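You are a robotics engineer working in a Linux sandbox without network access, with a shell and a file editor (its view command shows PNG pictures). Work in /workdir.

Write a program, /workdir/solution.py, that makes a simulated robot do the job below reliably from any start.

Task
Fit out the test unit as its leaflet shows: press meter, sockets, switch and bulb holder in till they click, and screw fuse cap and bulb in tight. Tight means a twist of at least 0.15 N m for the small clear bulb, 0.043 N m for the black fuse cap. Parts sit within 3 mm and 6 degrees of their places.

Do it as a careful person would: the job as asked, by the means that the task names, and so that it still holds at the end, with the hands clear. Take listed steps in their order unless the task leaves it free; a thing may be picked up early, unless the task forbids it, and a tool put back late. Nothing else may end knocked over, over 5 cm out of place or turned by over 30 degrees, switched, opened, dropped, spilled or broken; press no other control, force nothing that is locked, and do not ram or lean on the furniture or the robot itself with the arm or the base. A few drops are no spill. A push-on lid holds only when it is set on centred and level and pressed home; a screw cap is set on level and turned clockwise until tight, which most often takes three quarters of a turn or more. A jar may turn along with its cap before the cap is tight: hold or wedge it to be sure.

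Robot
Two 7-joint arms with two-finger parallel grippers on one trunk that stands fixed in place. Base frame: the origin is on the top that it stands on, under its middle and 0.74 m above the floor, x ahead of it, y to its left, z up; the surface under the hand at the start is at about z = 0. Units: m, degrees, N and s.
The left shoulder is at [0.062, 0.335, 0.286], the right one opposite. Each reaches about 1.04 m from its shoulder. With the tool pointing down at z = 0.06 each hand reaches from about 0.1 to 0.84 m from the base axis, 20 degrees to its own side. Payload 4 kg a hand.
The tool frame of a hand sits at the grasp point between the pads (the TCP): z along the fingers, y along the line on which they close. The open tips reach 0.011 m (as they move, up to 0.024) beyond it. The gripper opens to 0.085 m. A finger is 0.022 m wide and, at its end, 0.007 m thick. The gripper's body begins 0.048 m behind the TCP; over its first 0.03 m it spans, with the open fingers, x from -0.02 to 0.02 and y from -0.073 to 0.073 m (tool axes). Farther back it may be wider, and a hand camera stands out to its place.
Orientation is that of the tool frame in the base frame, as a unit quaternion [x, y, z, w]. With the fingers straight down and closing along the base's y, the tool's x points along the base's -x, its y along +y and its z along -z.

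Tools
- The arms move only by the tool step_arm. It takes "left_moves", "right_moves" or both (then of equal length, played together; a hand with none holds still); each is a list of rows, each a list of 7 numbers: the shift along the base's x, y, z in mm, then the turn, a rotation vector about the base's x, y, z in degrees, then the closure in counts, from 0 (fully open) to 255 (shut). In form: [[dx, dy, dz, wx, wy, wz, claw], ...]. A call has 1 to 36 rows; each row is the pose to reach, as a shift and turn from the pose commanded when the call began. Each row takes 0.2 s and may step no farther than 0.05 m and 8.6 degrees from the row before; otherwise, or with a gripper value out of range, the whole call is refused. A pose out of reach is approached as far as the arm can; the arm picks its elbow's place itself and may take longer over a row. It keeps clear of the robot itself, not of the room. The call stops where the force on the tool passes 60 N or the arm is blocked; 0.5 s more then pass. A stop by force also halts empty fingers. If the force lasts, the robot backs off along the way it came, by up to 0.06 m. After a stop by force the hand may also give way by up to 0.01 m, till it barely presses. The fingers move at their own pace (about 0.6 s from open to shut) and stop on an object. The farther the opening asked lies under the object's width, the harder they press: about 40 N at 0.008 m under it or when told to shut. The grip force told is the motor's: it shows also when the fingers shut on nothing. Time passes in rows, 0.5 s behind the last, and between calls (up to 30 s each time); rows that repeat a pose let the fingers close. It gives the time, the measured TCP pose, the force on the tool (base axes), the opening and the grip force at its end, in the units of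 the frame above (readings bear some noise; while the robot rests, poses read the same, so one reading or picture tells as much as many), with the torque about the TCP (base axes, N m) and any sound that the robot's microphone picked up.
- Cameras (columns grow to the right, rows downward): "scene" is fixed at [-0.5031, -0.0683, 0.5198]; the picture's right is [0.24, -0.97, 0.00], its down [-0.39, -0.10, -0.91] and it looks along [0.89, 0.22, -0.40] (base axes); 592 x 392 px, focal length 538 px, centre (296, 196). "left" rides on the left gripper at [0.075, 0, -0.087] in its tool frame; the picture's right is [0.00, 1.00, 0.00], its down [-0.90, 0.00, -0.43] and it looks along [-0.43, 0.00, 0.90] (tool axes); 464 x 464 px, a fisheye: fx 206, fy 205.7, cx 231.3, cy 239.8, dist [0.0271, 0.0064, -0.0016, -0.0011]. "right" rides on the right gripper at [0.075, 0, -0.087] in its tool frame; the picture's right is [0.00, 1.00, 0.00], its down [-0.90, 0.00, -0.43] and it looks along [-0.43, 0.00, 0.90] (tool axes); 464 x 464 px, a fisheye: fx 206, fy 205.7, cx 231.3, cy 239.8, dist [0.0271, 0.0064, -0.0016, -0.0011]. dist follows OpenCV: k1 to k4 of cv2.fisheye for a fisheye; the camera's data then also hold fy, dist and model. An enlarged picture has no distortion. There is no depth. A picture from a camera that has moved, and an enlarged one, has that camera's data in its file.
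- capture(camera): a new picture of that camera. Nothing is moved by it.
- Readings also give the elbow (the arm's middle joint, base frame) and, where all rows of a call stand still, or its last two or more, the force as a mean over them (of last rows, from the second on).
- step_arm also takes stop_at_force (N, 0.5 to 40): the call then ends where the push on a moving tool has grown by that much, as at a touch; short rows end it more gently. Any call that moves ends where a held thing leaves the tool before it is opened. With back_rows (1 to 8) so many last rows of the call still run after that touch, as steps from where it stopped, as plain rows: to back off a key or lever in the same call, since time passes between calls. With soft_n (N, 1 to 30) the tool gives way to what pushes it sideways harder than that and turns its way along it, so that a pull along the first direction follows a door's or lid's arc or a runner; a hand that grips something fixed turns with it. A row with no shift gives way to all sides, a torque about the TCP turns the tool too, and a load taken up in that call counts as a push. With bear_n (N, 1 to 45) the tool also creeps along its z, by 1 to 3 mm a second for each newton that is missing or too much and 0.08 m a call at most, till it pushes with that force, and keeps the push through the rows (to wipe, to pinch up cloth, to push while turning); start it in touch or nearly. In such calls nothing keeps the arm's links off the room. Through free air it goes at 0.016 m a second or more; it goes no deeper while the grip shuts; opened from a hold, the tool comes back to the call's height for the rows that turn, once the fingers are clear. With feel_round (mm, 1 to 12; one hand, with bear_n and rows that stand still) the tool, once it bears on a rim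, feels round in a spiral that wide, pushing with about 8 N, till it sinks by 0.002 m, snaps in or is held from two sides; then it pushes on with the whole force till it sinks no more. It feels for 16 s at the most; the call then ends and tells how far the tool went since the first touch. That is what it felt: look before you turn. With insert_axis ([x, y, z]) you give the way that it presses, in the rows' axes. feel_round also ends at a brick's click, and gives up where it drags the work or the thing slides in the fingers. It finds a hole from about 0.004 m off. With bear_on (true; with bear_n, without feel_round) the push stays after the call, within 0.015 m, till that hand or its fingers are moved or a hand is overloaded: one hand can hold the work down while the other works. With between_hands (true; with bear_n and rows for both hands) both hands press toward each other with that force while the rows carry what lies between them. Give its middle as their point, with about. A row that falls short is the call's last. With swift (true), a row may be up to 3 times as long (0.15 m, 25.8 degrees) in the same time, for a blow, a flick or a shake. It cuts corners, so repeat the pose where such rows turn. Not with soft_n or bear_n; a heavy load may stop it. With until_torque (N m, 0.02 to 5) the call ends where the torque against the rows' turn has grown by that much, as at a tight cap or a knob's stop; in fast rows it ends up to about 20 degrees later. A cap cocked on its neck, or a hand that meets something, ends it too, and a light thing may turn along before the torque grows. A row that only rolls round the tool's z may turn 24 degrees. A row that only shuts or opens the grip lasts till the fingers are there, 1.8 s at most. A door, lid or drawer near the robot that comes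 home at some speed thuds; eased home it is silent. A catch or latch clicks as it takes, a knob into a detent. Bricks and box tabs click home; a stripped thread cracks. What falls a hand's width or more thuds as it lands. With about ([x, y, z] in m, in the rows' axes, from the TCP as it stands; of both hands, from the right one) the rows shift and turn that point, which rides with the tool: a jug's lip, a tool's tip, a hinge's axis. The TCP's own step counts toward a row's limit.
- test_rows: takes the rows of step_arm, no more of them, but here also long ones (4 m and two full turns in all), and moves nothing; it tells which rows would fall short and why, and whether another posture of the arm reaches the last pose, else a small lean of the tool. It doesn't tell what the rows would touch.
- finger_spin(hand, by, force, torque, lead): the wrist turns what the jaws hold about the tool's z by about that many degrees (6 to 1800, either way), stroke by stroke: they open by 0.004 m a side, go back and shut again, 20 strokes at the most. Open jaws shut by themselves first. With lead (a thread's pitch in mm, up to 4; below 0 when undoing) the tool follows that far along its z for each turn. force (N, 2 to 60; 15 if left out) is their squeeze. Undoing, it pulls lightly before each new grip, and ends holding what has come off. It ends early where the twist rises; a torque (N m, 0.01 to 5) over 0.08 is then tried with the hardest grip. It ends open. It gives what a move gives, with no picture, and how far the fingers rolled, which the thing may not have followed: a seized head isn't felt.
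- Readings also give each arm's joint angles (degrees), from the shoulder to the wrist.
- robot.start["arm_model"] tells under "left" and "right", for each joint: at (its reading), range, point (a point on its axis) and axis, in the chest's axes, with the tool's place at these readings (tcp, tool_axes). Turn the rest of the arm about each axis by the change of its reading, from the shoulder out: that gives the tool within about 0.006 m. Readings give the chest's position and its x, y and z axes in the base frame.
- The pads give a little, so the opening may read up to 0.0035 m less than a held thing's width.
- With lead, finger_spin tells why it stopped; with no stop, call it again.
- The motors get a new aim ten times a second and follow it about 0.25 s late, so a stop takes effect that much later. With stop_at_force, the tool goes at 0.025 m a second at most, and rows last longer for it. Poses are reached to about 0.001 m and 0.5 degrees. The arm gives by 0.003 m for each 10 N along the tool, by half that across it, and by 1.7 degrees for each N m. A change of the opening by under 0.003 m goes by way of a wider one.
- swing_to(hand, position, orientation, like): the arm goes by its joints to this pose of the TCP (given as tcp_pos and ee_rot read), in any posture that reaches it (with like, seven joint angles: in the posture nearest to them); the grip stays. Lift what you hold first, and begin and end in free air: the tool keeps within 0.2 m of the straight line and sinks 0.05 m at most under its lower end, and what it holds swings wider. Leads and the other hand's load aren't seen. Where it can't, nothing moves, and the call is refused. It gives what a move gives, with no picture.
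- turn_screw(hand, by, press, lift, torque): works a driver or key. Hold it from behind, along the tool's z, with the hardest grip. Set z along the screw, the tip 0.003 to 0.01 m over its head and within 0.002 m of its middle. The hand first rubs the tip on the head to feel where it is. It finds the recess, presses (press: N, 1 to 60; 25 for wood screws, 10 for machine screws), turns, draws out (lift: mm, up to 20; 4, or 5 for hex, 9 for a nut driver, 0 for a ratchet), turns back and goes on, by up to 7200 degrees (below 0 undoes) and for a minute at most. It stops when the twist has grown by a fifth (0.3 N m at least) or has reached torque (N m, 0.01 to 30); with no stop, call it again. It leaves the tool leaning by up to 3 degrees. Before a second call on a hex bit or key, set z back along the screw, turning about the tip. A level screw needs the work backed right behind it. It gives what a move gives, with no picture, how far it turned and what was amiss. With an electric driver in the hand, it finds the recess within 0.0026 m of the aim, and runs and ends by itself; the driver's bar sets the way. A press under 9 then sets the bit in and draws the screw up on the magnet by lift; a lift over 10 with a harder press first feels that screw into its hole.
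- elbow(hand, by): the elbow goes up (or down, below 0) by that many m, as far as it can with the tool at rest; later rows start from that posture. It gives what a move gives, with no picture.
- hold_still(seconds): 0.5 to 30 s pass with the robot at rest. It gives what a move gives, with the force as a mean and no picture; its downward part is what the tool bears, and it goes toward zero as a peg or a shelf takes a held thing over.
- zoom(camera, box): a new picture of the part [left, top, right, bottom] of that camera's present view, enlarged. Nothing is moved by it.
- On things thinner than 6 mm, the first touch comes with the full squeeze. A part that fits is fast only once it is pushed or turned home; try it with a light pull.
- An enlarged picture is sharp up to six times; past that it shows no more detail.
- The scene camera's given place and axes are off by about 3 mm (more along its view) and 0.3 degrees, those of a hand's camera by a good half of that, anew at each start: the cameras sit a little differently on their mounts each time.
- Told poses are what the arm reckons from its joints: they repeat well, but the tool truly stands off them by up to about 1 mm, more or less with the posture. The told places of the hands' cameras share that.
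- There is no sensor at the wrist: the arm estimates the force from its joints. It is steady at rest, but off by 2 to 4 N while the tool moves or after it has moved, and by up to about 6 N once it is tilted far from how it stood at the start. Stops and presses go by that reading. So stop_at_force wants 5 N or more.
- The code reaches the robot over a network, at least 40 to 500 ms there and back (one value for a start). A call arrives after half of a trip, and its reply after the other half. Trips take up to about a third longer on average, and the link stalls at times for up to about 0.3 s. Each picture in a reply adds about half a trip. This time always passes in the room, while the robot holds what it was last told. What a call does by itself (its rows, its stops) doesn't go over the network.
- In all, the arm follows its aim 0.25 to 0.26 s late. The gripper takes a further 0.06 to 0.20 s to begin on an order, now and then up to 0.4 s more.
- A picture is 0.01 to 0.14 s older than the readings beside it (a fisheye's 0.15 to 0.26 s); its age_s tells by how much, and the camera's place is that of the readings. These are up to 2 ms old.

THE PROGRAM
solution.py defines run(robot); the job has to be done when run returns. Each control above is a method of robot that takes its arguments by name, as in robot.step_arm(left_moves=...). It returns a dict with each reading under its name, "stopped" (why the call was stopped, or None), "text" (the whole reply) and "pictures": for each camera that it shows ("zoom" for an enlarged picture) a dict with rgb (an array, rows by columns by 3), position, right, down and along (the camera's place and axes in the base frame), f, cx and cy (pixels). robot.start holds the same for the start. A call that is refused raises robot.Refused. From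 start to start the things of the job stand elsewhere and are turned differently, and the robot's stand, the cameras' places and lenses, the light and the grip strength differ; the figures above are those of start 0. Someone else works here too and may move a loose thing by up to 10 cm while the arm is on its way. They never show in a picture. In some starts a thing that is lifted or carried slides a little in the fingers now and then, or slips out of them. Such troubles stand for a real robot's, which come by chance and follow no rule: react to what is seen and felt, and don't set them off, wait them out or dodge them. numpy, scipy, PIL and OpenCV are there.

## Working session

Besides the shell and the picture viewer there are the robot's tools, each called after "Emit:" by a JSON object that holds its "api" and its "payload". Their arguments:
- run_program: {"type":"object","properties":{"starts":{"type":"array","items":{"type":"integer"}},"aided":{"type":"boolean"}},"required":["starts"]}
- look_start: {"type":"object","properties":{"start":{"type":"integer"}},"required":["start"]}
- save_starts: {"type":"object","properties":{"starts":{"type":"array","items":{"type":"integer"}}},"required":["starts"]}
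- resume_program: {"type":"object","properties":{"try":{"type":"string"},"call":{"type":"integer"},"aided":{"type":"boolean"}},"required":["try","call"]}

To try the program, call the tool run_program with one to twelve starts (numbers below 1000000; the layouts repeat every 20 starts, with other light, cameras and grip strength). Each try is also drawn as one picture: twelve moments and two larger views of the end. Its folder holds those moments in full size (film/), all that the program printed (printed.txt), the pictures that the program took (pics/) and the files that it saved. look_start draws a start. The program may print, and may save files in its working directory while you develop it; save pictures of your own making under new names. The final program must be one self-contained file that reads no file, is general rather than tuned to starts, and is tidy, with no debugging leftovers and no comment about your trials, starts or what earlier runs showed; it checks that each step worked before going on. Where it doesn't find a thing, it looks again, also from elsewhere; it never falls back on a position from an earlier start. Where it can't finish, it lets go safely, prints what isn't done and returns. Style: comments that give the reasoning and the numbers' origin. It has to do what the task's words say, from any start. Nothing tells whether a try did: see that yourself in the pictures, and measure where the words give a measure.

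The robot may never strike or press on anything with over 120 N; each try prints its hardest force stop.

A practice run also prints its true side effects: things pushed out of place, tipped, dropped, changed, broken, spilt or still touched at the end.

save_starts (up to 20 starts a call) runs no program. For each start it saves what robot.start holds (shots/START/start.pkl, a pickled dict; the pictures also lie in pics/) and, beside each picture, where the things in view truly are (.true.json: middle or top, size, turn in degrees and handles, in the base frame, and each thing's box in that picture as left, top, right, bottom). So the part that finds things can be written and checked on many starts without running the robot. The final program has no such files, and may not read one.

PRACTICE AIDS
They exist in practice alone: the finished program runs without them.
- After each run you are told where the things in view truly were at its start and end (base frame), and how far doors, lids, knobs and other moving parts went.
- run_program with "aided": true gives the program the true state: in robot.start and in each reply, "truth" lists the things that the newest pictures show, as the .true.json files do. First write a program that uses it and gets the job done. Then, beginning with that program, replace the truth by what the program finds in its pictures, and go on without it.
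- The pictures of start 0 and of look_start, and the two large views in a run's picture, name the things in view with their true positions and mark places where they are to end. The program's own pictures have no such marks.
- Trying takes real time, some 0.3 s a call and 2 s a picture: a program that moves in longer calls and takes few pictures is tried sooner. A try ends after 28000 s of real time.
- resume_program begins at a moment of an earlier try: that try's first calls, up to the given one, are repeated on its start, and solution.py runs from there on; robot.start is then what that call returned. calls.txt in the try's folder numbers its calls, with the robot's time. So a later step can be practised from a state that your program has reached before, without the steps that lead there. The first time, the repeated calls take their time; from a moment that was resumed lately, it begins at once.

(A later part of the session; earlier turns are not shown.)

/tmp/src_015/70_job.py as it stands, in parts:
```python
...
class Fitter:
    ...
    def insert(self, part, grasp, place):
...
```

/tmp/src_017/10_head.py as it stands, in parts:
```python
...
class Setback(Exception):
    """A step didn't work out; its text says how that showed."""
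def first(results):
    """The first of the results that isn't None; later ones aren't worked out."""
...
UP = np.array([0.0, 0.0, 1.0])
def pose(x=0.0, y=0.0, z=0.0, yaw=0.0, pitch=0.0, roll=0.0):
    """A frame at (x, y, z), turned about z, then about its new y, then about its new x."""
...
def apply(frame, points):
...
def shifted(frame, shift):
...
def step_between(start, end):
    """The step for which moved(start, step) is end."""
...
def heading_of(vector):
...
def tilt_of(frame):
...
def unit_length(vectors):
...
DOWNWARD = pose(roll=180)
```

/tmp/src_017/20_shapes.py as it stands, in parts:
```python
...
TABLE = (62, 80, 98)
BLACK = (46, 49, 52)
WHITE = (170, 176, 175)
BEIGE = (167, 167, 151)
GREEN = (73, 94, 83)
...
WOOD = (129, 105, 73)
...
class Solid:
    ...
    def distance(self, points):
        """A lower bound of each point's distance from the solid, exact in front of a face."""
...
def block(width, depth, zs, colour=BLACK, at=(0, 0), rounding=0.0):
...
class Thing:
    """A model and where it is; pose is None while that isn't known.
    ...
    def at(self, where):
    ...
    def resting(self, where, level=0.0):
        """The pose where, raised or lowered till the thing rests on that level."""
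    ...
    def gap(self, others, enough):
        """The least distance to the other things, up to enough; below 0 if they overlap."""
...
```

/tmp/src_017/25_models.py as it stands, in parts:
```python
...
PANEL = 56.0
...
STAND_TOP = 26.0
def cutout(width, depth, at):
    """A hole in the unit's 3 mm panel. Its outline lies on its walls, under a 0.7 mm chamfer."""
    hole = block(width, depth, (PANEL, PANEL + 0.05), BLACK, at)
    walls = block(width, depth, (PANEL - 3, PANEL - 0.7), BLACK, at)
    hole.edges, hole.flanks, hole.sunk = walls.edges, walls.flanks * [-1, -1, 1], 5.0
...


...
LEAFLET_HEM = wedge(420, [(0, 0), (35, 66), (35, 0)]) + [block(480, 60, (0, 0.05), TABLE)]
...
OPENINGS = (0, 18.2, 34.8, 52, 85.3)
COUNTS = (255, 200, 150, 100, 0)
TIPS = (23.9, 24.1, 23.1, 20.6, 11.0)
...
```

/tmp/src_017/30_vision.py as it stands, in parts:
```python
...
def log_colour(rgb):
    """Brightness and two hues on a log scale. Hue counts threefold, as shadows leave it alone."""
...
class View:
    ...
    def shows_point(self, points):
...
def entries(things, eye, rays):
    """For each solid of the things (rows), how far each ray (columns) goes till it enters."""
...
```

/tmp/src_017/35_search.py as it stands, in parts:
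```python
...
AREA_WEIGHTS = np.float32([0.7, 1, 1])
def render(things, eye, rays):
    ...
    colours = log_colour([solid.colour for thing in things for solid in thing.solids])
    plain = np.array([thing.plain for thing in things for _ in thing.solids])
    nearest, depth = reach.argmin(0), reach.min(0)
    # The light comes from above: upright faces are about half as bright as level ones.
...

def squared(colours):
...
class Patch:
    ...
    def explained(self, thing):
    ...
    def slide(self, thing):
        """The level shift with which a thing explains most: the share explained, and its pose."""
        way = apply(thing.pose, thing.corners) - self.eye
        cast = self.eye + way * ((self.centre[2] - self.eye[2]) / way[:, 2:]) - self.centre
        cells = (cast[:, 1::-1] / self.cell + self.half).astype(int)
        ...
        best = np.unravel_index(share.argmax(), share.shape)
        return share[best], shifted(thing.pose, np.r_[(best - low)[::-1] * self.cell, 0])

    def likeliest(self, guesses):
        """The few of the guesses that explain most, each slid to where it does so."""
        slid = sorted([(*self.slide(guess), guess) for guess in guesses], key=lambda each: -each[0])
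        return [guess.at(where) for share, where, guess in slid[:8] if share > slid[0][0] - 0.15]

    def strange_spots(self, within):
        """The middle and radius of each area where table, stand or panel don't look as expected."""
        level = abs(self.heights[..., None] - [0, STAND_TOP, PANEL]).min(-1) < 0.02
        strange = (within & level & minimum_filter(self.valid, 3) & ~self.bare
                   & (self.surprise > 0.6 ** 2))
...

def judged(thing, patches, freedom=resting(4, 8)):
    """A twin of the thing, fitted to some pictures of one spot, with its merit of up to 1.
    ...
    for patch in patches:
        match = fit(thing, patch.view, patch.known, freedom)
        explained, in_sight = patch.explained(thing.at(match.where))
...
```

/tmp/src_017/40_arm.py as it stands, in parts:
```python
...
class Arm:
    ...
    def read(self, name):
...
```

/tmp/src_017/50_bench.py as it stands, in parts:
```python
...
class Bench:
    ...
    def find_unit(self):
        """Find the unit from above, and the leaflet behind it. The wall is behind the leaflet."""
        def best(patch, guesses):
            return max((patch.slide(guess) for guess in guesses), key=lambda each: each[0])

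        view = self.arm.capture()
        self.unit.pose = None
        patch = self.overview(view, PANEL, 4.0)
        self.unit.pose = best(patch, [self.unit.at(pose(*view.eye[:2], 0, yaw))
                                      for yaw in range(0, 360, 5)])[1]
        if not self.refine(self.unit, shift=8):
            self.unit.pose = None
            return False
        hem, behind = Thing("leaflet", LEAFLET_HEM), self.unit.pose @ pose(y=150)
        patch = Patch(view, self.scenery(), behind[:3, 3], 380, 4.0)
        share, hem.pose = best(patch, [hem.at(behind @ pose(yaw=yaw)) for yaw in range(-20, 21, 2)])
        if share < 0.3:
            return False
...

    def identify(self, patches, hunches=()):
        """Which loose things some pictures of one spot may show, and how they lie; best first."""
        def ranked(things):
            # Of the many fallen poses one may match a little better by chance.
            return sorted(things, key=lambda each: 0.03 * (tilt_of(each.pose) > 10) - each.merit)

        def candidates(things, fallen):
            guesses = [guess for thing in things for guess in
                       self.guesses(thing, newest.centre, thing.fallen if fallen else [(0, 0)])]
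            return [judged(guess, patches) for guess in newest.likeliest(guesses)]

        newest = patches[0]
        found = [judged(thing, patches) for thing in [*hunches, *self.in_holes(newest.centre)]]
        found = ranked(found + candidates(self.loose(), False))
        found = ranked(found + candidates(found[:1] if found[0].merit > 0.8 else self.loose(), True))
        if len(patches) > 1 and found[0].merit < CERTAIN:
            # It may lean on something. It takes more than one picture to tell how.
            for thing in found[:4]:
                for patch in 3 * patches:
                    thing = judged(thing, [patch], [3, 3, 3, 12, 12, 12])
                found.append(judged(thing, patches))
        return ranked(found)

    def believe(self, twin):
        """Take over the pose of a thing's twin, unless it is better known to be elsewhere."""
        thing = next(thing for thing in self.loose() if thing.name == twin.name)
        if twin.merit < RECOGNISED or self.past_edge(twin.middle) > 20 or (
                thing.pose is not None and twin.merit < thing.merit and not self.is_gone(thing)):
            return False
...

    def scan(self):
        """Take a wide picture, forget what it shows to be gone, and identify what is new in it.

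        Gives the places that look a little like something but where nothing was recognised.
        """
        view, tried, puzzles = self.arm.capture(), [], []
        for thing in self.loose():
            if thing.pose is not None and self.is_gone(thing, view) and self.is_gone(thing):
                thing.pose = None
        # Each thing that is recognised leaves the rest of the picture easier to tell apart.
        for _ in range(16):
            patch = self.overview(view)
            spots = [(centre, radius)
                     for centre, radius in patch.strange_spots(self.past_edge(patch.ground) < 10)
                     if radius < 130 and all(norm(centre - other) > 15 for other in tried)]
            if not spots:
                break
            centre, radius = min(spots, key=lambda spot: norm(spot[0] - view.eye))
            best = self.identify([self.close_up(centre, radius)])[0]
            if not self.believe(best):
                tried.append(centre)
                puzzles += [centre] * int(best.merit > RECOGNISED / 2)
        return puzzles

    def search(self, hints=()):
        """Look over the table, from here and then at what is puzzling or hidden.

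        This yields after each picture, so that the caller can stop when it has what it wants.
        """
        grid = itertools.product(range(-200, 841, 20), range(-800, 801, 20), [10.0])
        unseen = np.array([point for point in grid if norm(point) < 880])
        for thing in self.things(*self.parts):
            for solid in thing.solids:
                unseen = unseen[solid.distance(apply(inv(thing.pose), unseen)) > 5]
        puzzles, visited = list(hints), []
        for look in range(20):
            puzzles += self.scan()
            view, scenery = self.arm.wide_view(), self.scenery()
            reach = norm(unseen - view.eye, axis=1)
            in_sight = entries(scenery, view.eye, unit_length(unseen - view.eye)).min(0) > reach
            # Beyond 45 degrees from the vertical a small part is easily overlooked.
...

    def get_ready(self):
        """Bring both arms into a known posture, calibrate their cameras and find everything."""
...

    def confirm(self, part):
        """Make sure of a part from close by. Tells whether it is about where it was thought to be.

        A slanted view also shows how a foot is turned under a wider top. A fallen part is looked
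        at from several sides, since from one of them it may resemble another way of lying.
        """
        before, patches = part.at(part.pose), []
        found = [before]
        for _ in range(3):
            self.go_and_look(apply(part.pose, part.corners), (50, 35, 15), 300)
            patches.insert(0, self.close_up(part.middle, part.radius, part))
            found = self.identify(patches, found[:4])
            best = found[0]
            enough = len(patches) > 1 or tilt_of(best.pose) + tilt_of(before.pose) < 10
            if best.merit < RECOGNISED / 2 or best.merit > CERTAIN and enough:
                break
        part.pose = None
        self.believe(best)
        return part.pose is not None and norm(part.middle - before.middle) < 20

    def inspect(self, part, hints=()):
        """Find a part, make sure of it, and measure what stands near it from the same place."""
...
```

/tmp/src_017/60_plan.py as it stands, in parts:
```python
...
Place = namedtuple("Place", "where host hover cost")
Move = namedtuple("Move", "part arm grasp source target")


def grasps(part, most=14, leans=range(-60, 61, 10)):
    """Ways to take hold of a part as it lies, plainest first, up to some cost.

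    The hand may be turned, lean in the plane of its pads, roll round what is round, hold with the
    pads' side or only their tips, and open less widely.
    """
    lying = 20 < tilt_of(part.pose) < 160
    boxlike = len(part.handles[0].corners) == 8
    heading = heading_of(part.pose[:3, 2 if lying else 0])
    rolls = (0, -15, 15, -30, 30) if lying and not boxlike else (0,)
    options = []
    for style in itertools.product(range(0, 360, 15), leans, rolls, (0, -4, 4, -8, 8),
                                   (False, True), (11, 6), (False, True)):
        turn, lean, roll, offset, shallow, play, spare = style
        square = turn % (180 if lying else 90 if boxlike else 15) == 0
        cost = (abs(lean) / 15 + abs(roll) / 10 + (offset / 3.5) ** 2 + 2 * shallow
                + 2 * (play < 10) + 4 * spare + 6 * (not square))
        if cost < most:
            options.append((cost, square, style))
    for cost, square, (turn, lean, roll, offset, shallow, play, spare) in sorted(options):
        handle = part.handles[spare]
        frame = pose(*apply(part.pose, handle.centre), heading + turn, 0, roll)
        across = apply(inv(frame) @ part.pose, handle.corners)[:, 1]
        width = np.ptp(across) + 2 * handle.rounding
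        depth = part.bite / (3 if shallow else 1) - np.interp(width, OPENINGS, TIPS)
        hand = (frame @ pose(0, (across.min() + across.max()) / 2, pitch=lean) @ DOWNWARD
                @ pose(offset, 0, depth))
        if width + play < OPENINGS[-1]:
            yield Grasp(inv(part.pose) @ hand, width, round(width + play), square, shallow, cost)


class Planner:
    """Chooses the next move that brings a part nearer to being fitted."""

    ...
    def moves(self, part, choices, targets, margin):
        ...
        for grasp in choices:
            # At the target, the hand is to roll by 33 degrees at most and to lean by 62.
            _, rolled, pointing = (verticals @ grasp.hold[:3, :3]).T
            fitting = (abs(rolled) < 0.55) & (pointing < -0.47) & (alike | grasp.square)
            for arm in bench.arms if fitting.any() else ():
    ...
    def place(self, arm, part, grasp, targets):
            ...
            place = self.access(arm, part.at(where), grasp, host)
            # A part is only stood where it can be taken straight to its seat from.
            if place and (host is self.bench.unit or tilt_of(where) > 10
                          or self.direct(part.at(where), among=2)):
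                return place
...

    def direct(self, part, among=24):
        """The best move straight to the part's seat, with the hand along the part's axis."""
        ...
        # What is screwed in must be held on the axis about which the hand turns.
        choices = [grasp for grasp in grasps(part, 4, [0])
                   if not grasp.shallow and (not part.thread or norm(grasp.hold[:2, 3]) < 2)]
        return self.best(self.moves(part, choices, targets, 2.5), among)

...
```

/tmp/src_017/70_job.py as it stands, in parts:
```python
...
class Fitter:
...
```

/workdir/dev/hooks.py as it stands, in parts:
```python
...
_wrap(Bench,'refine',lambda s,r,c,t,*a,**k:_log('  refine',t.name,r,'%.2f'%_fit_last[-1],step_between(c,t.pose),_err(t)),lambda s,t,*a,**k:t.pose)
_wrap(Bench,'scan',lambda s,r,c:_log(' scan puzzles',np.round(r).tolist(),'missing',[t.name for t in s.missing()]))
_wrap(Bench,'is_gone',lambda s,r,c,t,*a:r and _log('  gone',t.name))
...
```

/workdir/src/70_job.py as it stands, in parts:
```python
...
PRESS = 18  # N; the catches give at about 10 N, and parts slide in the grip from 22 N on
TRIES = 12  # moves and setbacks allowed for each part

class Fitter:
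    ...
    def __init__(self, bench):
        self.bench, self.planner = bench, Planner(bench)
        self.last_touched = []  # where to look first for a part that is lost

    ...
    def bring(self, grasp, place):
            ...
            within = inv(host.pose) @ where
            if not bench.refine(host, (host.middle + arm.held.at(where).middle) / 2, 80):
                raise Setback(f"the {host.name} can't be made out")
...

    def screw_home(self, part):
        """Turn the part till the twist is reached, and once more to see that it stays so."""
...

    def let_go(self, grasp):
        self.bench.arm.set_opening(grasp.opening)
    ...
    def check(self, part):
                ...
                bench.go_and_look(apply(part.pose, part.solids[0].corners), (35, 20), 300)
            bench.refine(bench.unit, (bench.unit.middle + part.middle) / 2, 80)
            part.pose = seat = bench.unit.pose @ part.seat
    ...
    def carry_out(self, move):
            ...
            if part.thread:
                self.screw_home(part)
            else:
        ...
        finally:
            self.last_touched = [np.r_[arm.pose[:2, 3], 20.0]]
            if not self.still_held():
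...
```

```bash
cd /workdir/src && cat > /tmp/e.py <<'EOF'
exec(open('/workdir/dev/ed.py').read())
edit('20_shapes.py','''BLACK = (46, 49, 52)
''','''BLACK = (46, 49, 52)
UNLIT = (19, 19, 17)
''')
edit('25_models.py','''(PANEL, PANEL + 0.05), BLACK, at)
    walls = block(width, depth, (PANEL - 3, PANEL - 0.7), BLACK, at)''','''(PANEL, PANEL + 0.05), UNLIT, at)
    walls = block(width, depth, (PANEL - 3, PANEL - 0.7), UNLIT, at)''')
edit('35_search.py',
'''    plain = np.array([thing.plain for thing in things for _ in thing.solids])
''','''    # The unit's green label is full of letters.
    plain = np.array([thing.plain and solid.colour != GREEN
                      for thing in things for solid in thing.solids])
''',
'''        way = apply(thing.pose, thing.corners) - self.eye
''','''        sight = self.centre - self.eye
        start = self.eye + sight * (thing.middle[2] - self.eye[2]) / sight[2]
        thing = thing.at(shifted(thing.pose, start - thing.middle))
        way = apply(thing.pose, thing.corners) - self.eye
''',
'''        return share[best], shifted(thing.pose, np.r_[(best - low)[::-1] * self.cell, 0])
''','''        return share[best], thing.at(shifted(thing.pose, np.r_[(best - low)[::-1] * self.cell, 0]))
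''',
'''        """The level shift with which a thing explains most: the share explained, and its pose."""''',
'''        """Shift a twin of a thing on its level till it explains most. Gives that share and it."""''',
'''    def likeliest(self, guesses):
        """The few of the guesses that explain most, each slid to where it does so."""
        slid = sorted([(*self.slide(guess), guess) for guess in guesses], key=lambda each: -each[0])
        return [guess.at(where) for share, where, guess in slid[:8] if share > slid[0][0] - 0.15]
''','''    def likeliest(self, guesses, count=8):
        """The few of the guesses that explain most, each slid to where it does so."""
        slid = sorted(map(self.slide, guesses), key=lambda each: -each[0])
        return [thing for share, thing in slid[:count] if share > slid[0][0] - 0.15]
''',
'''        level = abs(self.heights[..., None] - [0, STAND_TOP, PANEL]).min(-1) < 0.02
''','''        tops = log_colour([TABLE, WOOD, BEIGE]) * AREA_WEIGHTS
        level = squared(self.expected[..., None, :] - tops).min(-1) < 0.05 ** 2
''')
s=open('35_search.py').read().rstrip('\n')+'''


def leaning(guesses, patches):
    """The guesses that best fit pictures from several sides, when shifted and tilted freely."""
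    def placed(guess):
        # A picture only tells on which line of sight a thing lies. It is where the lines meet.
        middles = np.array([patch.slide(guess)[1].middle for patch in patches])
        sights = unit_length(middles - [patch.eye for patch in patches])
        across = 1.01 * np.eye(3) - sights[:, :, None] * sights[:, None, :]
        middle = np.linalg.solve(across.sum(0), np.einsum("pij,pj->i", across, middles))
        return guess.at(shifted(guess.pose, middle - guess.middle))

    things = [placed(guess) for guess in patches[0].likeliest(guesses, 80)]
    things.sort(key=lambda thing: -sum(patch.explained(thing)[0] for patch in patches))
    for thing in things[:8]:
        for patch in 3 * patches:
            thing.pose = fit(thing, patch.view, patch.known, [3, 3, 3, 12, 12, 12]).where
        yield judged(thing, patches)


'''
open('35_search.py','w').write(s)
edit('35_search.py','def judged(thing, patches, freedom=resting(4, 8)):','def judged(thing, patches):',
'patch.known, freedom)','patch.known, resting(4, 8))')
edit('50_bench.py',
'''        def best(patch, guesses):
            return max((patch.slide(guess) for guess in guesses), key=lambda each: each[0])

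''','',
'''        self.unit.pose = best(patch, [self.unit.at(pose(*view.eye[:2], 0, yaw))
                                      for yaw in range(0, 360, 5)])[1]
''','''        guesses = [self.unit.at(pose(yaw=yaw)) for yaw in range(0, 360, 5)]
        self.unit.pose = patch.likeliest(guesses)[0].pose
''',
'''        hem, behind = Thing("leaflet", LEAFLET_HEM), self.unit.pose @ pose(y=150)
''','''        behind = self.unit.pose @ pose(y=150)
''',
'''        share, hem.pose = best(patch, [hem.at(behind @ pose(yaw=yaw)) for yaw in range(-20, 21, 2)])
''','''        share, hem = max((patch.slide(Thing("hem", LEAFLET_HEM, behind @ pose(yaw=yaw)))
                          for yaw in range(-20, 21, 2)), key=lambda each: each[0])
''')
between('50_bench.py','    def identify(','    def believe(','''    def identify(self, patches, hunches=()):
        """Which loose things some pictures of one spot may show, and how they lie; best first."""
        def doubt(thing):
            # Of the many fallen poses one may match a little better by chance.
            return 0.03 * (tilt_of(thing.pose) > 10) + 0.1 * (thing.name in elsewhere) - thing.merit

        def candidates(things, fallen):
            guesses = [guess for thing in things for guess in
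                       self.guesses(thing, centre, thing.fallen if fallen else [(0, 0)])]
            return [judged(guess, patches) for guess in patches[0].likeliest(guesses)]

        centre = patches[0].centre
        elsewhere = {thing.name: thing for thing in self.loose()
                     if thing.pose is not None and norm(thing.middle - centre) > 25}
        likely = [thing for thing in self.loose() if thing.name not in elsewhere]
        found = [judged(thing, patches) for thing in [*hunches, *self.in_holes(centre)]]
        for fallen, things in itertools.product((False, True), (likely, elsewhere.values())):
            if fallen and found[0].merit > 0.8:
                things = [thing for thing in things if thing.name == found[0].name]
            found = sorted(found + candidates(things, fallen), key=doubt)
        if len(patches) > 2 and found[0].merit < CERTAIN:
            # A part may also lean on something, or hang in a hole by a corner.
            for part in (thing for thing in likely if thing.fallen):
                attitudes = itertools.product(range(20, 180, 20), range(0, part.repeat, 30))
                found += leaning(self.guesses(part, centre, attitudes), patches)
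        return sorted(found, key=doubt)

''')
between('50_bench.py','    def scan(','    def get_ready(','''    def scan(self):
        """Take a wide picture, forget what it shows to be gone, and identify what is new in it.

        Gives hunches: the best matches where something lies that was not recognised.
        """
        view, tried, hunches = self.arm.capture(), [], []
        for thing in self.loose():
            if thing.pose is not None and self.is_gone(thing, view) and self.is_gone(thing):
                thing.pose = None
        # Each thing that is recognised leaves the rest of the picture easier to tell apart.
        for _ in range(16):
            patch = self.overview(view)
            spots = [(centre, radius)
                     for centre, radius in patch.strange_spots(self.past_edge(patch.ground) < 10)
                     if radius < 130 and all(norm(centre - other) > 15 for other in tried)]
            if not spots:
                break
            centre, radius = min(spots, key=lambda spot: norm(spot[0] - view.eye))
            # What stands out may be just a piece of a part.
            best = self.identify([self.close_up(centre, max(radius, 35))])[0]
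            if not self.believe(best):
                tried.append(centre)
                hunches += [best] * int(best.merit > RECOGNISED / 2)
        return hunches

    def examine(self, hunch, radius):
        """Look from close by at where a thing may be. Gives the best match for what is there.

        A slanted view also shows how a foot is turned under a wider top. A fallen part is looked
        at from several sides, since from one of them it may resemble another way of lying.
        """
        found, patches = [hunch], []
        for _ in range(3):
            self.go_and_look(apply(hunch.pose, hunch.corners), (50, 35, 15), 300)
            patches.insert(0, self.close_up(hunch.middle, radius, hunch))
            found = self.identify(patches, found[:4])
            enough = len(patches) > 1 or tilt_of(found[0].pose) + tilt_of(hunch.pose) < 10
            if found[0].merit < RECOGNISED / 2 or found[0].merit > CERTAIN and enough:
                break
        return found[0]

    def search(self, hint=None):
        """Look over the table: from here or at a hinted point, then at what is unclear or hidden.

        This yields after each picture, so that the caller can stop when it has what it wants.
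        """
        def look_at(points):
            return self.go_and_look(points, (20, 35, 5), 350)

        grid = itertools.product(range(-200, 841, 20), range(-800, 801, 20), [10.0])
        unseen = np.array([point for point in grid if norm(point) < 880])
        for thing in self.things(*self.parts):
            for solid in thing.solids:
                unseen = unseen[solid.distance(apply(inv(thing.pose), unseen)) > 5]
        if hint is not None:
            look_at(hint[None])
        hunches, examined = [], []
        for look in range(20):
            hunches = [hunch for hunch in hunches + self.scan()
                       if all(norm(hunch.middle - point) > 30 for point in examined)]
            view, scenery = self.arm.wide_view(), self.scenery()
            reach = norm(unseen - view.eye, axis=1)
            in_sight = entries(scenery, view.eye, unit_length(unseen - view.eye)).min(0) > reach
            # Beyond 45 degrees from the vertical a small part is easily overlooked.
            unseen = unseen[~(in_sight & view.shows_point(unseen) & (reach < 1.4 * view.eye[2]))]
            yield
            while True:
                left = unseen[self.past_edge(unseen) < 20]
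                if hunches and (look % 2 == 0 or not len(left)):
                    hunch = max(hunches, key=lambda each: each.merit)
                    examined.append(hunch.middle)
                    self.believe(self.examine(hunch, 40))
                    break
                if not len(left):
                    return
                # Parts are laid out around the unit, so hidden places near it count most.
                weights = np.exp(-norm(unseen - self.unit.middle, axis=1) / 150)
                best = left[((norm(left[:, None] - unseen, axis=2) < 110) @ weights).argmax()]
                close = norm(unseen - best, axis=1) < 70
                points, unseen = unseen[close], unseen[~close]
                if look_at(points):
                    break

''')
between('50_bench.py','    def confirm(',None,'''    def confirm(self, part):
        """Make sure of a part. Tells whether it is about where it was thought to be."""
        before, best = part.middle, self.examine(part, part.radius)
        part.pose = None
        self.believe(best)
        return part.pose is not None and norm(part.middle - before) < 20

    def inspect(self, part, hint):
        """Find a part, make sure of it, and measure what stands near it from the same place."""
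        for _ in itertools.chain([None], self.search(hint)):
            if any(part.pose is not None and self.confirm(part) for _ in range(2)):
                for thing in [self.unit, *self.loose()]:
                    if thing.pose is not None and part.gap([thing], 30) < 30:
                        self.refine(thing)
                self.scan()
                if part.pose is not None:
                    return
        raise Setback("it was not found")


''')
between('60_plan.py','def grasps(','class Planner','''def grasps(part, most=14, leans=range(-60, 61, 10)):
    """Ways to take hold of a part as it lies, plainest first, up to some cost.

    The fingers close square to the part's sides, or at a cost along any level line. The hand may
    lean in the plane of its pads, hold with their side or only their tips, and open less widely.
    """
    boxlike = len(part.handles[0].corners) == 8
    sides = [(part.pose @ pose(yaw=yaw))[:3, 1] for yaw in range(0, 360, 90 if boxlike else 15)]
    lines = [(heading_of(side) - 90, np.degrees(np.arcsin(side[2])), True)
             for side in sides if abs(side[2]) < MOST_ROLL]
    lines += [(heading, 0, False) for heading in range(0, 360, 15)
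              if np.max(sides @ pose(yaw=heading)[:3, 1]) < 0.99]
    options = []
    for style in itertools.product(lines, leans, (0, -4, 4, -8, 8), (False, True), (11, 6),
                                   (False, True)):
        (_, roll, square), lean, offset, shallow, play, spare = style
        cost = (abs(lean) / 15 + round(abs(roll) / 5) / 2 + (offset / 3.5) ** 2 + 2 * shallow
                + 2 * (play < 10) + 4 * spare + 6 * (not square))
        if cost < most:
            options.append((cost, style))
    for cost, ((heading, roll, square), lean, offset, shallow, play, spare) in sorted(options):
        handle = part.handles[spare]
        frame = pose(*apply(part.pose, handle.centre), heading, 0, roll)
        across = apply(inv(frame) @ part.pose, handle.corners)[:, 1]
        width = np.ptp(across) + 2 * handle.rounding
        depth = part.bite / (3 if shallow else 1) - np.interp(width, OPENINGS, TIPS)
        hand = (frame @ pose(0, (across.min() + across.max()) / 2, pitch=lean) @ DOWNWARD
                @ pose(offset, 0, depth))
        if width + play < OPENINGS[-1]:
            yield Grasp(inv(part.pose) @ hand, width, round(width + play), square, shallow, cost)


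''')
edit('60_plan.py','''Move = namedtuple("Move", "part arm grasp source target")
''','''Move = namedtuple("Move", "part arm grasp source target")

MOST_ROLL = np.sin(np.radians(33))  # rolled farther, the hand's lower finger meets the table
''','''            # At the target, the hand is to roll by 33 degrees at most and to lean by 62.
''','''            # At the target, too, the hand is to lean by little more than 60 degrees.
''','(abs(rolled) < 0.55)','(abs(rolled) < MOST_ROLL)',
'''        choices = [grasp for grasp in grasps(part, 4, [0])
                   if not grasp.shallow and (not part.thread or norm(grasp.hold[:2, 3]) < 2)]
''','''        choices = [grasp for grasp in grasps(part, 4, [0]) if not grasp.shallow and (
            not part.thread or norm(grasp.hold[:2, 3]) < 2 and tilt_of(grasp.hold) > 177)]
''')
between('70_job.py','    def screw_home(','    def let_go(','''    def screw_home(self, part, grasp):
        """Turn the part till the twist is reached, and once more to see that it stays so.

        The strokes are kept short and about the wrist's middle. In long ones the arm helps by
        swinging its elbow far out, and the hand no longer stays on the thread's axis.
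        """
        arm, thread = self.bench.arm, part.thread
        start, stroke = arm.aim, STROKE / 2
        for _ in range((thread.turns + 2) * 360 // STROKE):
            text = arm.act("finger_spin", hand=arm.side, by=stroke, force=15,
                           torque=thread.torque, lead=thread.pitch)["text"]
            self.let_go(grasp)
            rolled = float(re.search(r"rolled: (-?[\\d.]+)", text)[1])
            part.turned += rolled
            if "torque asked" in text and rolled < 15 and part.turned > 360 * (thread.turns - 0.5):
                return
            if "nothing" in text:
                raise Setback("it is no longer between the fingers")
            arm.line(shifted(start, (arm.aim[2, 3] - start[2, 3]) * UP) @ pose(yaw=-STROKE / 2))
            stroke = STROKE
        raise Setback("it didn't come tight")

''')
edit('70_job.py','''TRIES = 12''','''STROKE = 120  # degrees by which a part is screwed in before the fingers take a new hold
TRIES = 12''','self.screw_home(part)','self.screw_home(part, grasp)',
'self.last_touched = []','self.last_touched = None','[np.r_[arm.pose[:2, 3], 20.0]]','np.r_[arm.pose[:2, 3], 20.0]',
'arm.held.at(where).middle) / 2, 80)','arm.held.at(where).middle) / 2, 80, 4)',
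'part.middle) / 2, 80)','part.middle) / 2, 80, 4)')
EOF
python /tmp/e.py; cd ..; export OMP_NUM_THREADS=1 OPENBLAS_NUM_THREADS=1; cat > /tmp/d.py <<'EOF'
exec(open('/workdir/dev/core.py').read())
PP=[]
for o,b,P in grabbed('017_start62'):
    pa=P[0]; pa=Patch(pa.view,pa.known,pa.centre,65,65/55); t0=time.process_time()
    r=b.identify([pa]); print(o['n'],[(t.name,round(t.merit,2),t.middle.round(),round(tilt_of(t.pose))) for t in r[:2]],time.process_time()-t0); PP.append(pa)
p=b.parts[2]; t0=time.process_time(); PP=PP[1:]
for t in leaning(b.guesses(p,PP[0].centre,itertools.product(range(20, 180, 20), range(0, p.repeat, 30))),PP): print(round(t.merit,2),t.middle.round(),short(t.pose)[3:])
print(time.process_time()-t0)
EOF
python /tmp/d.py 2>&1 | grep -v Gimbal; cat dev/t_fall.py
```

```text
88 [('white socket', np.float64(0.34), array([321., 206.,  72.]), 0), ('white socket', np.float64(0.36), array([317., 206.,  72.]), 79)] 3.4576492350000003
93 [('white socket', np.float64(0.93), array([331., 200.,  69.]), 180), ('white socket', np.float64(0.93), array([331., 200.,  69.]), 180)] 1.890993387
96 [('white socket', np.float64(0.88), array([331., 200.,  70.]), 180), ('white socket', np.float64(0.88), array([331., 200.,  70.]), 180)] 1.8235815220000005
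105 [('white socket', np.float64(0.77), array([330., 199.,  70.]), 180), ('white socket', np.float64(0.53), array([330., 199.,  72.]), 79)] 3.2304288659999987
0.89 [331. 200.  70.] [-16.3, 0.77, 179.49]
0.89 [331. 200.  70.] [-16.3, 0.77, 179.49]
0.56 [328. 202.  75.] [-108.12, -4.53, 142.73]
0.89 [331. 200.  70.] [163.7, -0.82, -179.45]
0.89 [331. 200.  70.] [-16.31, 0.77, 179.49]
0.89 [331. 200.  70.] [-16.31, 0.77, 179.49]
0.89 [331. 200.  70.] [-16.31, 0.77, 179.49]
0.89 [331. 200.  70.] [-16.3, 0.77, 179.49]
13.523045067000002
# recognition of fallen parts on the drop experiment's pictures
exec(open('/workdir/dev/core.py').read())
def items():
    for d in sorted(glob.glob('/workdir/runs/016*')):
        D=pickle.load(open(d+'/fallen.pkl','rb')); s=int(d.split('start')[-1])
        for name,g in itertools.groupby(D,key=lambda e:e[1]):
            yield s,name,[e for e in g if e[0]=='zoom']
def mk(e,b):
    v=View.__new__(View); v.__dict__.update(e[3]); v.rgb=v.rgb.astype(np.float32)
    M={t.name:t for t in [b.unit,b.stand,*parts_in_order(),*b.parts,b.leaflet,TRUNK,b.wall,b.table]}; L=itertools.cycle(LINKS); known=[]
    order=[p.name for p in parts_in_order()]
    for n,P,w in e[4]:
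        t=(hand_model(w) if n=='hand' else next(L) if n=='link' else M[n]).at(P)
        if n in order and order.index(n)<order.index(e[1]): t.plain=False
        elif n in M: M[n].pose=P
        known.append(t)
    return v,known
if __name__=='__main__':
    ims=[]
    for i,(s,name,E) in enumerate(items()):
        if i%int(sys.argv[2])!=int(sys.argv[1]) or not E: continue
        b=true_bench(s); p=next(p for p in b.parts if p.name==name); b.parts=b.parts[b.parts.index(p):]; p.pose=None
        T=next(e[2] for e in E if e[2]); c=1000*np.array(T['centre']); r=p.radius+30
        if T['tilt']==0 and len(sys.argv)<4: continue
        P=[Patch(*mk(e,b),c,r,max(1,r/55)) for e in E]
        f=lambda t:'%s%d %.2f'%('' if t.name==name else t.name[:7]+'!',round(tilt_of(t.pose)),t.merit)+('' if tilt_of(t.pose)<10 or tilt_of(t.pose)>170 else ' h%d'%heading_of(t.pose[:3,2]))
        single=[b.identify([x])[0] for x in P]; found=[]
        for k in range(3): found=b.identify(P[:k+1][::-1],found[:4])
        t=found[0]; other=next((o for o in found if o.name!=t.name or o.pose[:3,2]@t.pose[:3,2]<.9),None)
        print(s,name,T['tilt'],'|',', '.join(map(f,single)),'=>',f(t),'d%.0f'%norm(t.middle-c),'next',other and f(other),flush=True)
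```

```bash
cd /workdir; cat > dev/drops.py <<'EOF'
# practice of recovery: the hand opens on its way, once for some of the parts
_travel=Bench.travel; _dropped=set(); _rng=[None]
def _drop_travel(self,goal):
    arm=self.arm
    if _rng[0] is None: _rng[0]=np.random.default_rng(int(np.asarray(arm.lens['rgb'],np.int64).sum())%100000)
    rng=_rng[0]
    if arm.held and arm.held.name not in _dropped:
        _dropped.add(arm.held.name)
        if rng.uniform()<.45:
            poses=self.route(arm,arm.aim,goal,[arm.hand,arm.held],arm.angles[6])
            k=max(1,len(poses)-int(rng.integers(0,5)))
            if k>4: arm.follow(poses[:k-4])
            batch=poses[max(0,k-4):k]; c=arm.closure; wide=int(np.interp(arm.width+8,OPENINGS,COUNTS))
            rows=[[*step_between(arm.aim,w).tolist(),c if i<len(batch)-2 else wide] for i,w in enumerate(batch)]
            arm.act('step_arm',**{arm.side+'_moves':rows+[rows[-1]]*3})
            _log('DROP',arm.held.name); arm.held=None; arm.closure=wide
            raise Setback('let fall on purpose')
    return _travel(self,goal)
Bench.travel=_drop_travel
EOF
sed -i "s/np.round(r).tolist(),'missing'/[(t.name,round(float(t.merit),2),t.middle.round().tolist()) for t in r],'missing'/" dev/hooks.py
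export OMP_NUM_THREADS=1 OPENBLAS_NUM_THREADS=1; (timeout 570 python dev/t_fall.py 0 2 > /tmp/p1.log 2>&1 &  timeout 570 python dev/fake.py 19 8 > /tmp/p2.log 2>&1; wait); cat /tmp/p1.log; tail -20 /tmp/p2.log
```

```text
60 meter 79 | 79 0.76 h97, 79 0.80 h96, 79 0.86 h96, 79 0.82 h96 => 79 0.83 h96 d3 next fuse ca!0 0.38
60 fuse cap 180 | 180 0.77, 180 0.72, 90 0.59 h-158, 180 0.74 => 180 0.75 d1 next 90 0.59 h-158
61 bulb holder 94 | 94 0.86 h-124, 94 0.85 h-124, 94 0.77 h-124, 94 0.84 h-124 => 94 0.86 h-124 d3 next 94 0.62 h57
64 black socket 79 | 79 0.76 h64, 79 0.76 h62, 79 0.83 h63, 79 0.84 h63 => 79 0.80 h63 d2 next 180 0.61
64 switch 78 | 79 0.70 h-126, 79 0.72 h-124, 79 0.86 h-124, 79 0.87 h-124 => 79 0.79 h-124 d1 next fuse ca!90 0.35 h139
64 bulb holder 94 | 94 0.87 h-135, 94 0.88 h-134, 94 0.84 h-133, 94 0.74 h-133 => 94 0.88 h-134 d1 next 94 0.64 h40
68 black socket 79 | 79 0.82 h-14, 79 0.85 h-14, 79 0.74 h-13, 79 0.77 h-14 => 79 0.84 h-14 d2 next 180 0.69
69 switch 180 | 180 0.88, 180 0.83, 180 0.77, 180 0.86 => 180 0.84 d2 next 79 0.59 h97
70 bulb holder 94 | 94 0.94 h-49, 94 0.85 h-49, 94 0.93 h-49, 94 0.88 h-49 => 94 0.94 h-49 d1 next 94 0.66 h36
71 bulb holder 180 | 180 0.97, 180 0.96, 180 0.80, 180 0.96 => 180 0.96 d2 next 0 0.52
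73 white socket 79 | 79 0.88 h44, 79 0.85 h44, 79 0.87 h44, 79 0.85 h44 => 79 0.87 h44 d3 next 0 0.43
73 fuse cap 90 | 90 0.73 h-178, 90 0.83 h-178, 90 0.76 h179, 90 0.87 h-179 => 90 0.80 h-178 d1 next 90 0.53 h-111
== start 19
   COLLISION left stand -0.2
All parts are fitted.
   calls 140 pics 107 time 523 cpu 148 least gap -0.2 moves ['switch left -> table', 'fuse cap left -> stand', 'fuse cap left -> stand', 'bulb left -> stand']
== start 8
All parts are fitted.
   calls 111 pics 85 time 440 cpu 108 least gap 1.9 moves ['white socket right -> table']
```

```bash
cd /workdir; grep -n "MOVE fuse" /tmp/fake19.log | cut -c1-200; a=$(grep -n "MOVE fuse" /tmp/fake19.log | head -1 | cut -d: -f1); sed -n "$a,+32p" /tmp/fake19.log | grep -v "  \. " | cut -c1-200; cat dev/fake.py
```

```text
136:124 t184 MOVE fuse cap left -> stand [196.4, -114.6, 6.4, -105.0, -0.1, -0.0] grasp 1.3 w 17/28 src 1.3 tgt 2.8 [6.5, 1.7, 45.7, 15.0, 20.0, -0.0]
158:144 t219 MOVE fuse cap left -> stand [195.7, -115.1, 6.9, -120.0, 0.0, 0.0] grasp 5.3 w 17/23 src 2.4 tgt 1.0 [-2.8, -2.8, 49.9, 45.0, 0.0, -0.0]
179:163 t245 MOVE fuse cap left -> unit [213.1, 34.9, 42.9, -105.0, -0.1, -0.0] grasp 0.0 w 17/28 src 3.7 tgt 1.9 [-0.0, -0.0, 46.9, 45.0, -0.0, -0.0]
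124 t184 MOVE fuse cap left -> stand [196.4, -114.6, 6.4, -105.0, -0.1, -0.0] grasp 1.3 w 17/28 src 1.3 tgt 2.8 [6.5, 1.7, 45.7, 15.0, 20.0, -0.0]
127 t190   refine fuse cap True 1.00 [ 0.4  0.3 -0.1 -0.  -0.  -0. ] 
130 t197   refine fuse cap True 0.91 [ 0.1  0.   0.2  0.   0.  -0.2] 
134 t206   held [ 0. -0. -0.  0.  0. -0.] True [160, 0.86, 160, 0.86, 96, 0.42, 160, 0.86, 104, 0.42] 
135 t206   refine stand True 1.00 [-0.1 -0.6  0.1  0.1 -0.1  0. ] 
139 t216  look at [ 196. -115.   21.]
141 t219    rec 1 [ 196. -115.   23.] fuse cap 0.85 [ 195. -115.    6. -134.   -0.   -0.] 
142 t219   refine stand True 1.00 [-0.6  0.1  0.4  0.  -0.  -0. ] 
143 t219   refine fuse cap True 1.00 [ 0.2  0.1 -0.2  0.  -0.   0. ] 
144 t219  scan puzzles [] missing []
144 t219 MOVE fuse cap left -> stand [195.7, -115.1, 6.9, -120.0, 0.0, 0.0] grasp 5.3 w 17/23 src 2.4 tgt 1.0 [-2.8, -2.8, 49.9, 45.0, 0.0, -0.0]
147 t224   refine fuse cap True 1.00 [ 0.7  0.2 -0.4  0.  -0.   0.4] 
149 t228   refine fuse cap True 1.00 [-0.   0.1 -0.1 -0.   0.   0.5] 
153 t233   held [ 0.  0.  0. -0.  0. -0.] True [146, 0.99, 146, 0.99, 122, 0.52, 146, 0.99, 146, 0.99] 
154 t233   refine stand True 0.97 [ 0.6  0.1 -0.3 -0.   0.  -0. ] 
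# kinematic stand-in robot with flat-colour rendering: catches program errors and planning gaps offline
exec(open('/workdir/dev/core.py').read())
class Fake:
    class Refused(Exception): pass
    def __init__(s,start):
        s.w=true_bench(start); s.t=0; s.n=0; s.pics=0; s.log=[]
        s.arm={a.side:a for a in s.w.arms}
        s.pose={k:a.pose for k,a in s.arm.items()}; s.q={k:a.angles for k,a in s.arm.items()}
        s.width={k:85.3 for k in s.arm}; s.held={k:None for k in s.arm}
        s.start=dict(s.reply(),pictures=s.w.arms[0].robot.start['pictures'])
        s.w.table=Thing('table',[box((-900,900),(-600,900),(-40,0),TABLE)],s.w.unit.pose)
        s.least=99
    def reply(s,text='',stopped=None):
        r=dict(text=text,stopped=stopped,pictures={},time_s=s.t); s.n+=1
        for k,a in s.arm.items():
            r[k+'_tcp_pos']=s.pose[k][:3,3]/1000; r[k+'_ee_rot']=Rotation.from_matrix(s.pose[k][:3,:3]).as_quat()
            r[k+'_joint angles']=s.q[k]*a.senses; r[k+'_gripper_width']=s.width[k]/1000; r[k+'_wrist_force']=[0,0,0]; r[k+'_gripper_force']=30.*bool(s.held[k])
        return r
    def put(s,k,P):
        s.pose[k]=P; q=s.arm[k].angles_for(P)
        if q is not None: s.q[k]=q
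        if s.held[k]: s.held[k][0].pose=P@s.held[k][1]
    def floor(s,p):
        for host,seat,up in ((s.w.unit,p.seat,p.thread.turns*p.thread.pitch if p.thread else 0),(s.w.stand,p.nest,0)):
            if seat is not None and norm((host.pose@seat)[:2,3]-p.pose[:2,3])<1.5: return p.pose[2,3]-seat[2,3]-up,host
        if p.gap([s.w.unit,s.w.stand],1)<0: return -.1,None
        return apply(p.pose,p.corners)[:,2].min() if tilt_of(p.pose)>1 else p.pose[2,3],None
    def step_arm(s,left_moves=None,right_moves=None,**o):
        k='left' if left_moves else 'right'; rows=np.array(left_moves or right_moves,float); P0=s.pose[k]
        d=np.diff(np.vstack([np.zeros(7),rows]),axis=0)
        if len(rows)>36 or norm(d[:,:3],axis=1).max()>50 or norm(d[:,3:6],axis=1).max()>11: raise s.Refused('rows')
        s.t+=.8
        for r in rows:
            s.t+=.2; s.put(k,moved(P0,r[:6])); w=np.interp(-r[6],np.negative(COUNTS),OPENINGS); h=s.held[k]
            if h and w>s.width[k]: s.held[k]=h=None
            if not h and w<s.width[k]-.5:
                for x in np.arange(s.width[k],w,-.5):
                    F=Thing('f',fingers(x),s.pose[k]); hit=[p for p in s.w.parts if F.gap([p],1)<=0]
                    if hit: s.held[k]=h=(hit[0],inv(s.pose[k])@hit[0].pose); s.width[k]=x; break
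            if not h: s.width[k]=w
            g=hand_model(round(s.width[k])).at(s.pose[k])
            for t in s.w.things(*([h[0]] if h else [])):
                x=g.gap([t],5); s.least=min(s.least,x)
                if x<0: print('   COLLISION',k,t.name,round(x,1)); return s.reply(stopped='force')
            if h and 'stop_at_force' in o and r[2]<0:
                f,host=s.floor(h[0])
                if f<=0: s.put(k,shifted(s.pose[k],-f*UP)); return s.reply("on the row's line "+('heard: snap' if host is s.w.unit and not h[0].thread else ''),'touch')
        return s.reply()
    def swing_to(s,hand,position,orientation,like=None):
        q=np.array(like)*s.arm[hand].senses; s.t+=abs(q-s.q[hand]).max()/20
        s.put(hand,moved(np.eye(4),np.r_[1000*np.array(position),Rotation.from_quat(orientation).as_rotvec(degrees=True)])); s.q[hand]=q
        return s.reply()
    def elbow(s,**k): return s.reply()
    def hold_still(s,**k): return s.reply()
    def finger_spin(s,hand,**k):
        h=s.held[hand]; n=0
        if h:
            n=360*h[0].thread.turns; s.put(hand,shifted(s.pose[hand],-UP*n/360*h[0].thread.pitch)); s.held[hand]=None; s.width[hand]+=8; s.t+=n/12
        return s.reply(f'fingers rolled: {n}\nstopped: the twist at the wrist rose to the torque asked for','torque')
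    def shoot(s,k,pic,C):
        s.pics+=1; s.t+=.5
        pic=dict(pic,position=C[:3,3]/1000,right=C[:3,0],down=C[:3,1],along=C[:3,2],rgb=np.zeros((464,464,3)))
        v=View(pic,C); rays=v.rays(np.stack(np.meshgrid(*[np.arange(464.)]*2),-1).reshape(-1,2))
        things=s.w.things()+[hand_model(round(s.width[j])).at(s.pose[j]) for j in s.arm]+[l for j in s.arm for l in s.arm[j].links(s.q[j])]
        best=np.full(len(rays),np.inf,np.float32); rgb=np.full((len(rays),3),90.)
        for t in things:
            e,r=apply(inv(t.pose),v.eye),rays@t.pose[:3,:3]
            c=t.centre-e; sub=np.flatnonzero(c@c-(r@c)**2<t.radius**2)
            for so in t.solids if len(sub) else ():
                d=so.entry(e,r[sub]); m=d<best[sub]; best[sub[m]]=d[m]; rgb[sub[m]]=so.colour
        pic['rgb']=(255*cv2.GaussianBlur((rgb.reshape(464,464,3)/255)**2.2,(0,0),.9)**(1/2.2)+np.random.normal(0,1.5,(464,464,3))).clip(0,255).astype(np.uint8)
        return pic
    def capture(s,camera):
        a=s.arm[camera]; return dict(pictures={camera:s.shoot(camera,a.lens,s.pose[camera]@a.mount)})
    def zoom(s,camera,box):
        a=s.arm[camera]; v=View(a.lens,s.pose[camera]@a.mount); b=np.array(box,float).reshape(2,2)
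        r=v.rays(np.array([[x,y] for x in np.linspace(*b[:,0],5) for y in np.linspace(*b[:,1],5)]))@v.camera[:3,:3]; q=r[:,:2]/r[:,2:]; f=464/np.ptp(q,axis=0).max(); c=232-f*(q.min(0)+q.max(0))/2
        return dict(pictures=dict(zoom=s.shoot(camera,dict(f=f,cx=c[0],cy=c[1]),v.camera)))
if __name__=='__main__':
    exec(open('/workdir/dev/rec.py').read()); exec(open('/workdir/dev/hooks.py').read())
    for s in map(int,sys.argv[1:]):
        _Rec.out=f'/tmp/fake{s}.log'; open(_Rec.out,'w'); _Rec.n=0
        print('== start',s); t0=time.process_time(); R=Fake(s); run(R,False); print('   calls',R.n,'pics',R.pics,'time',round(R.t),'cpu',round(time.process_time()-t0),'least gap',round(R.least,1),'moves',[' '.join(l.split('[')[0].split()[3:]) for l in open(_Rec.out) if 'MOVE' in l and '> unit' not in l],flush=True)
```

```bash
cd /workdir/src && cat > /tmp/e.py <<'EOF'
exec(open('/workdir/dev/ed.py').read())
edit('60_plan.py','''            # A part is only stood where it can be taken straight to its seat from.
''','''            # A part is only stood where it can go straight to its seat from, with room to spare.
''','self.direct(part.at(where), among=2)','self.direct(part.at(where), margin=2.5, among=2)',
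'def direct(self, part, among=24):','def direct(self, part, margin=1.5, among=24):','targets, 2.5), among)','targets, margin), among)')
EOF
python /tmp/e.py; cd ..; export OMP_NUM_THREADS=1 OPENBLAS_NUM_THREADS=1; (python dev/t_plan.py starts $(seq 0 19) > /tmp/p1.log 2>&1 &  timeout 560 python dev/t_plan.py fall 4 5 > /tmp/p2.log 2>&1; wait); grep -v '\[\]' /tmp/p1.log; awk '{n=gsub(/\(/,"("); if (n>4 || /STUCK/ || /LOOP/ || /rror/) print}' /tmp/p2.log; wc -l /tmp/p2.log; dev/build.sh dev/rec.py dev/hooks.py dev/drops.py; rm -rf /tmp/src_018; cp -r src /tmp/src_018
```

```text
0 ['bulb holder r0(0.7,1,1) rU(0.0,1,1) 8s']
3 ['switch r0(0.7,2,1) rU(0.0,2,1) 2s', 'bulb holder r0(0.7,2,1) rU(0.0,1,1) 7s']
5 ['switch r0(7.3,5,1) rU(0.0,2,1) 1s', 'bulb r77(8.2,2,1) rS(3.3,1,4) rU(0.0,1,1) 16s']
6 ['switch l0(6.0,2,1) lU(0.0,1,2) 2s']
7 ['switch l0(2.0,2,1) lU(0.0,1,2) 2s']
8 ['white socket r0(1.3,1,1) rU(0.0,1,1) 1s']
10 ['switch l0(0.7,1,1) lU(0.0,1,2) 1s', 'bulb rS(0.7,1,2) lU(0.0,1,1) 3s']
12 ['switch r0(0.7,1,1) rU(0.0,1,1) 2s', 'fuse cap lS(0.7,2,2) lU(0.0,4,2) 2s']
14 ['switch l0(7.3,2,1) lU(0.0,1,2) 2s', 'bulb holder r0(0.7,2,1) rU(0.0,1,1) 5s']
15 ['switch l0(0.7,2,1) lU(0.0,1,2) 2s']
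19 ['switch l0(1.3,1,1) lU(0.0,1,2) 1s', 'fuse cap lS(1.3,1,3) lU(0.0,4,2) 3s', 'bulb lS(0.7,2,1) lU(0.0,1,1) 4s']
30 /tmp/p2.log
1826 solution.py
```

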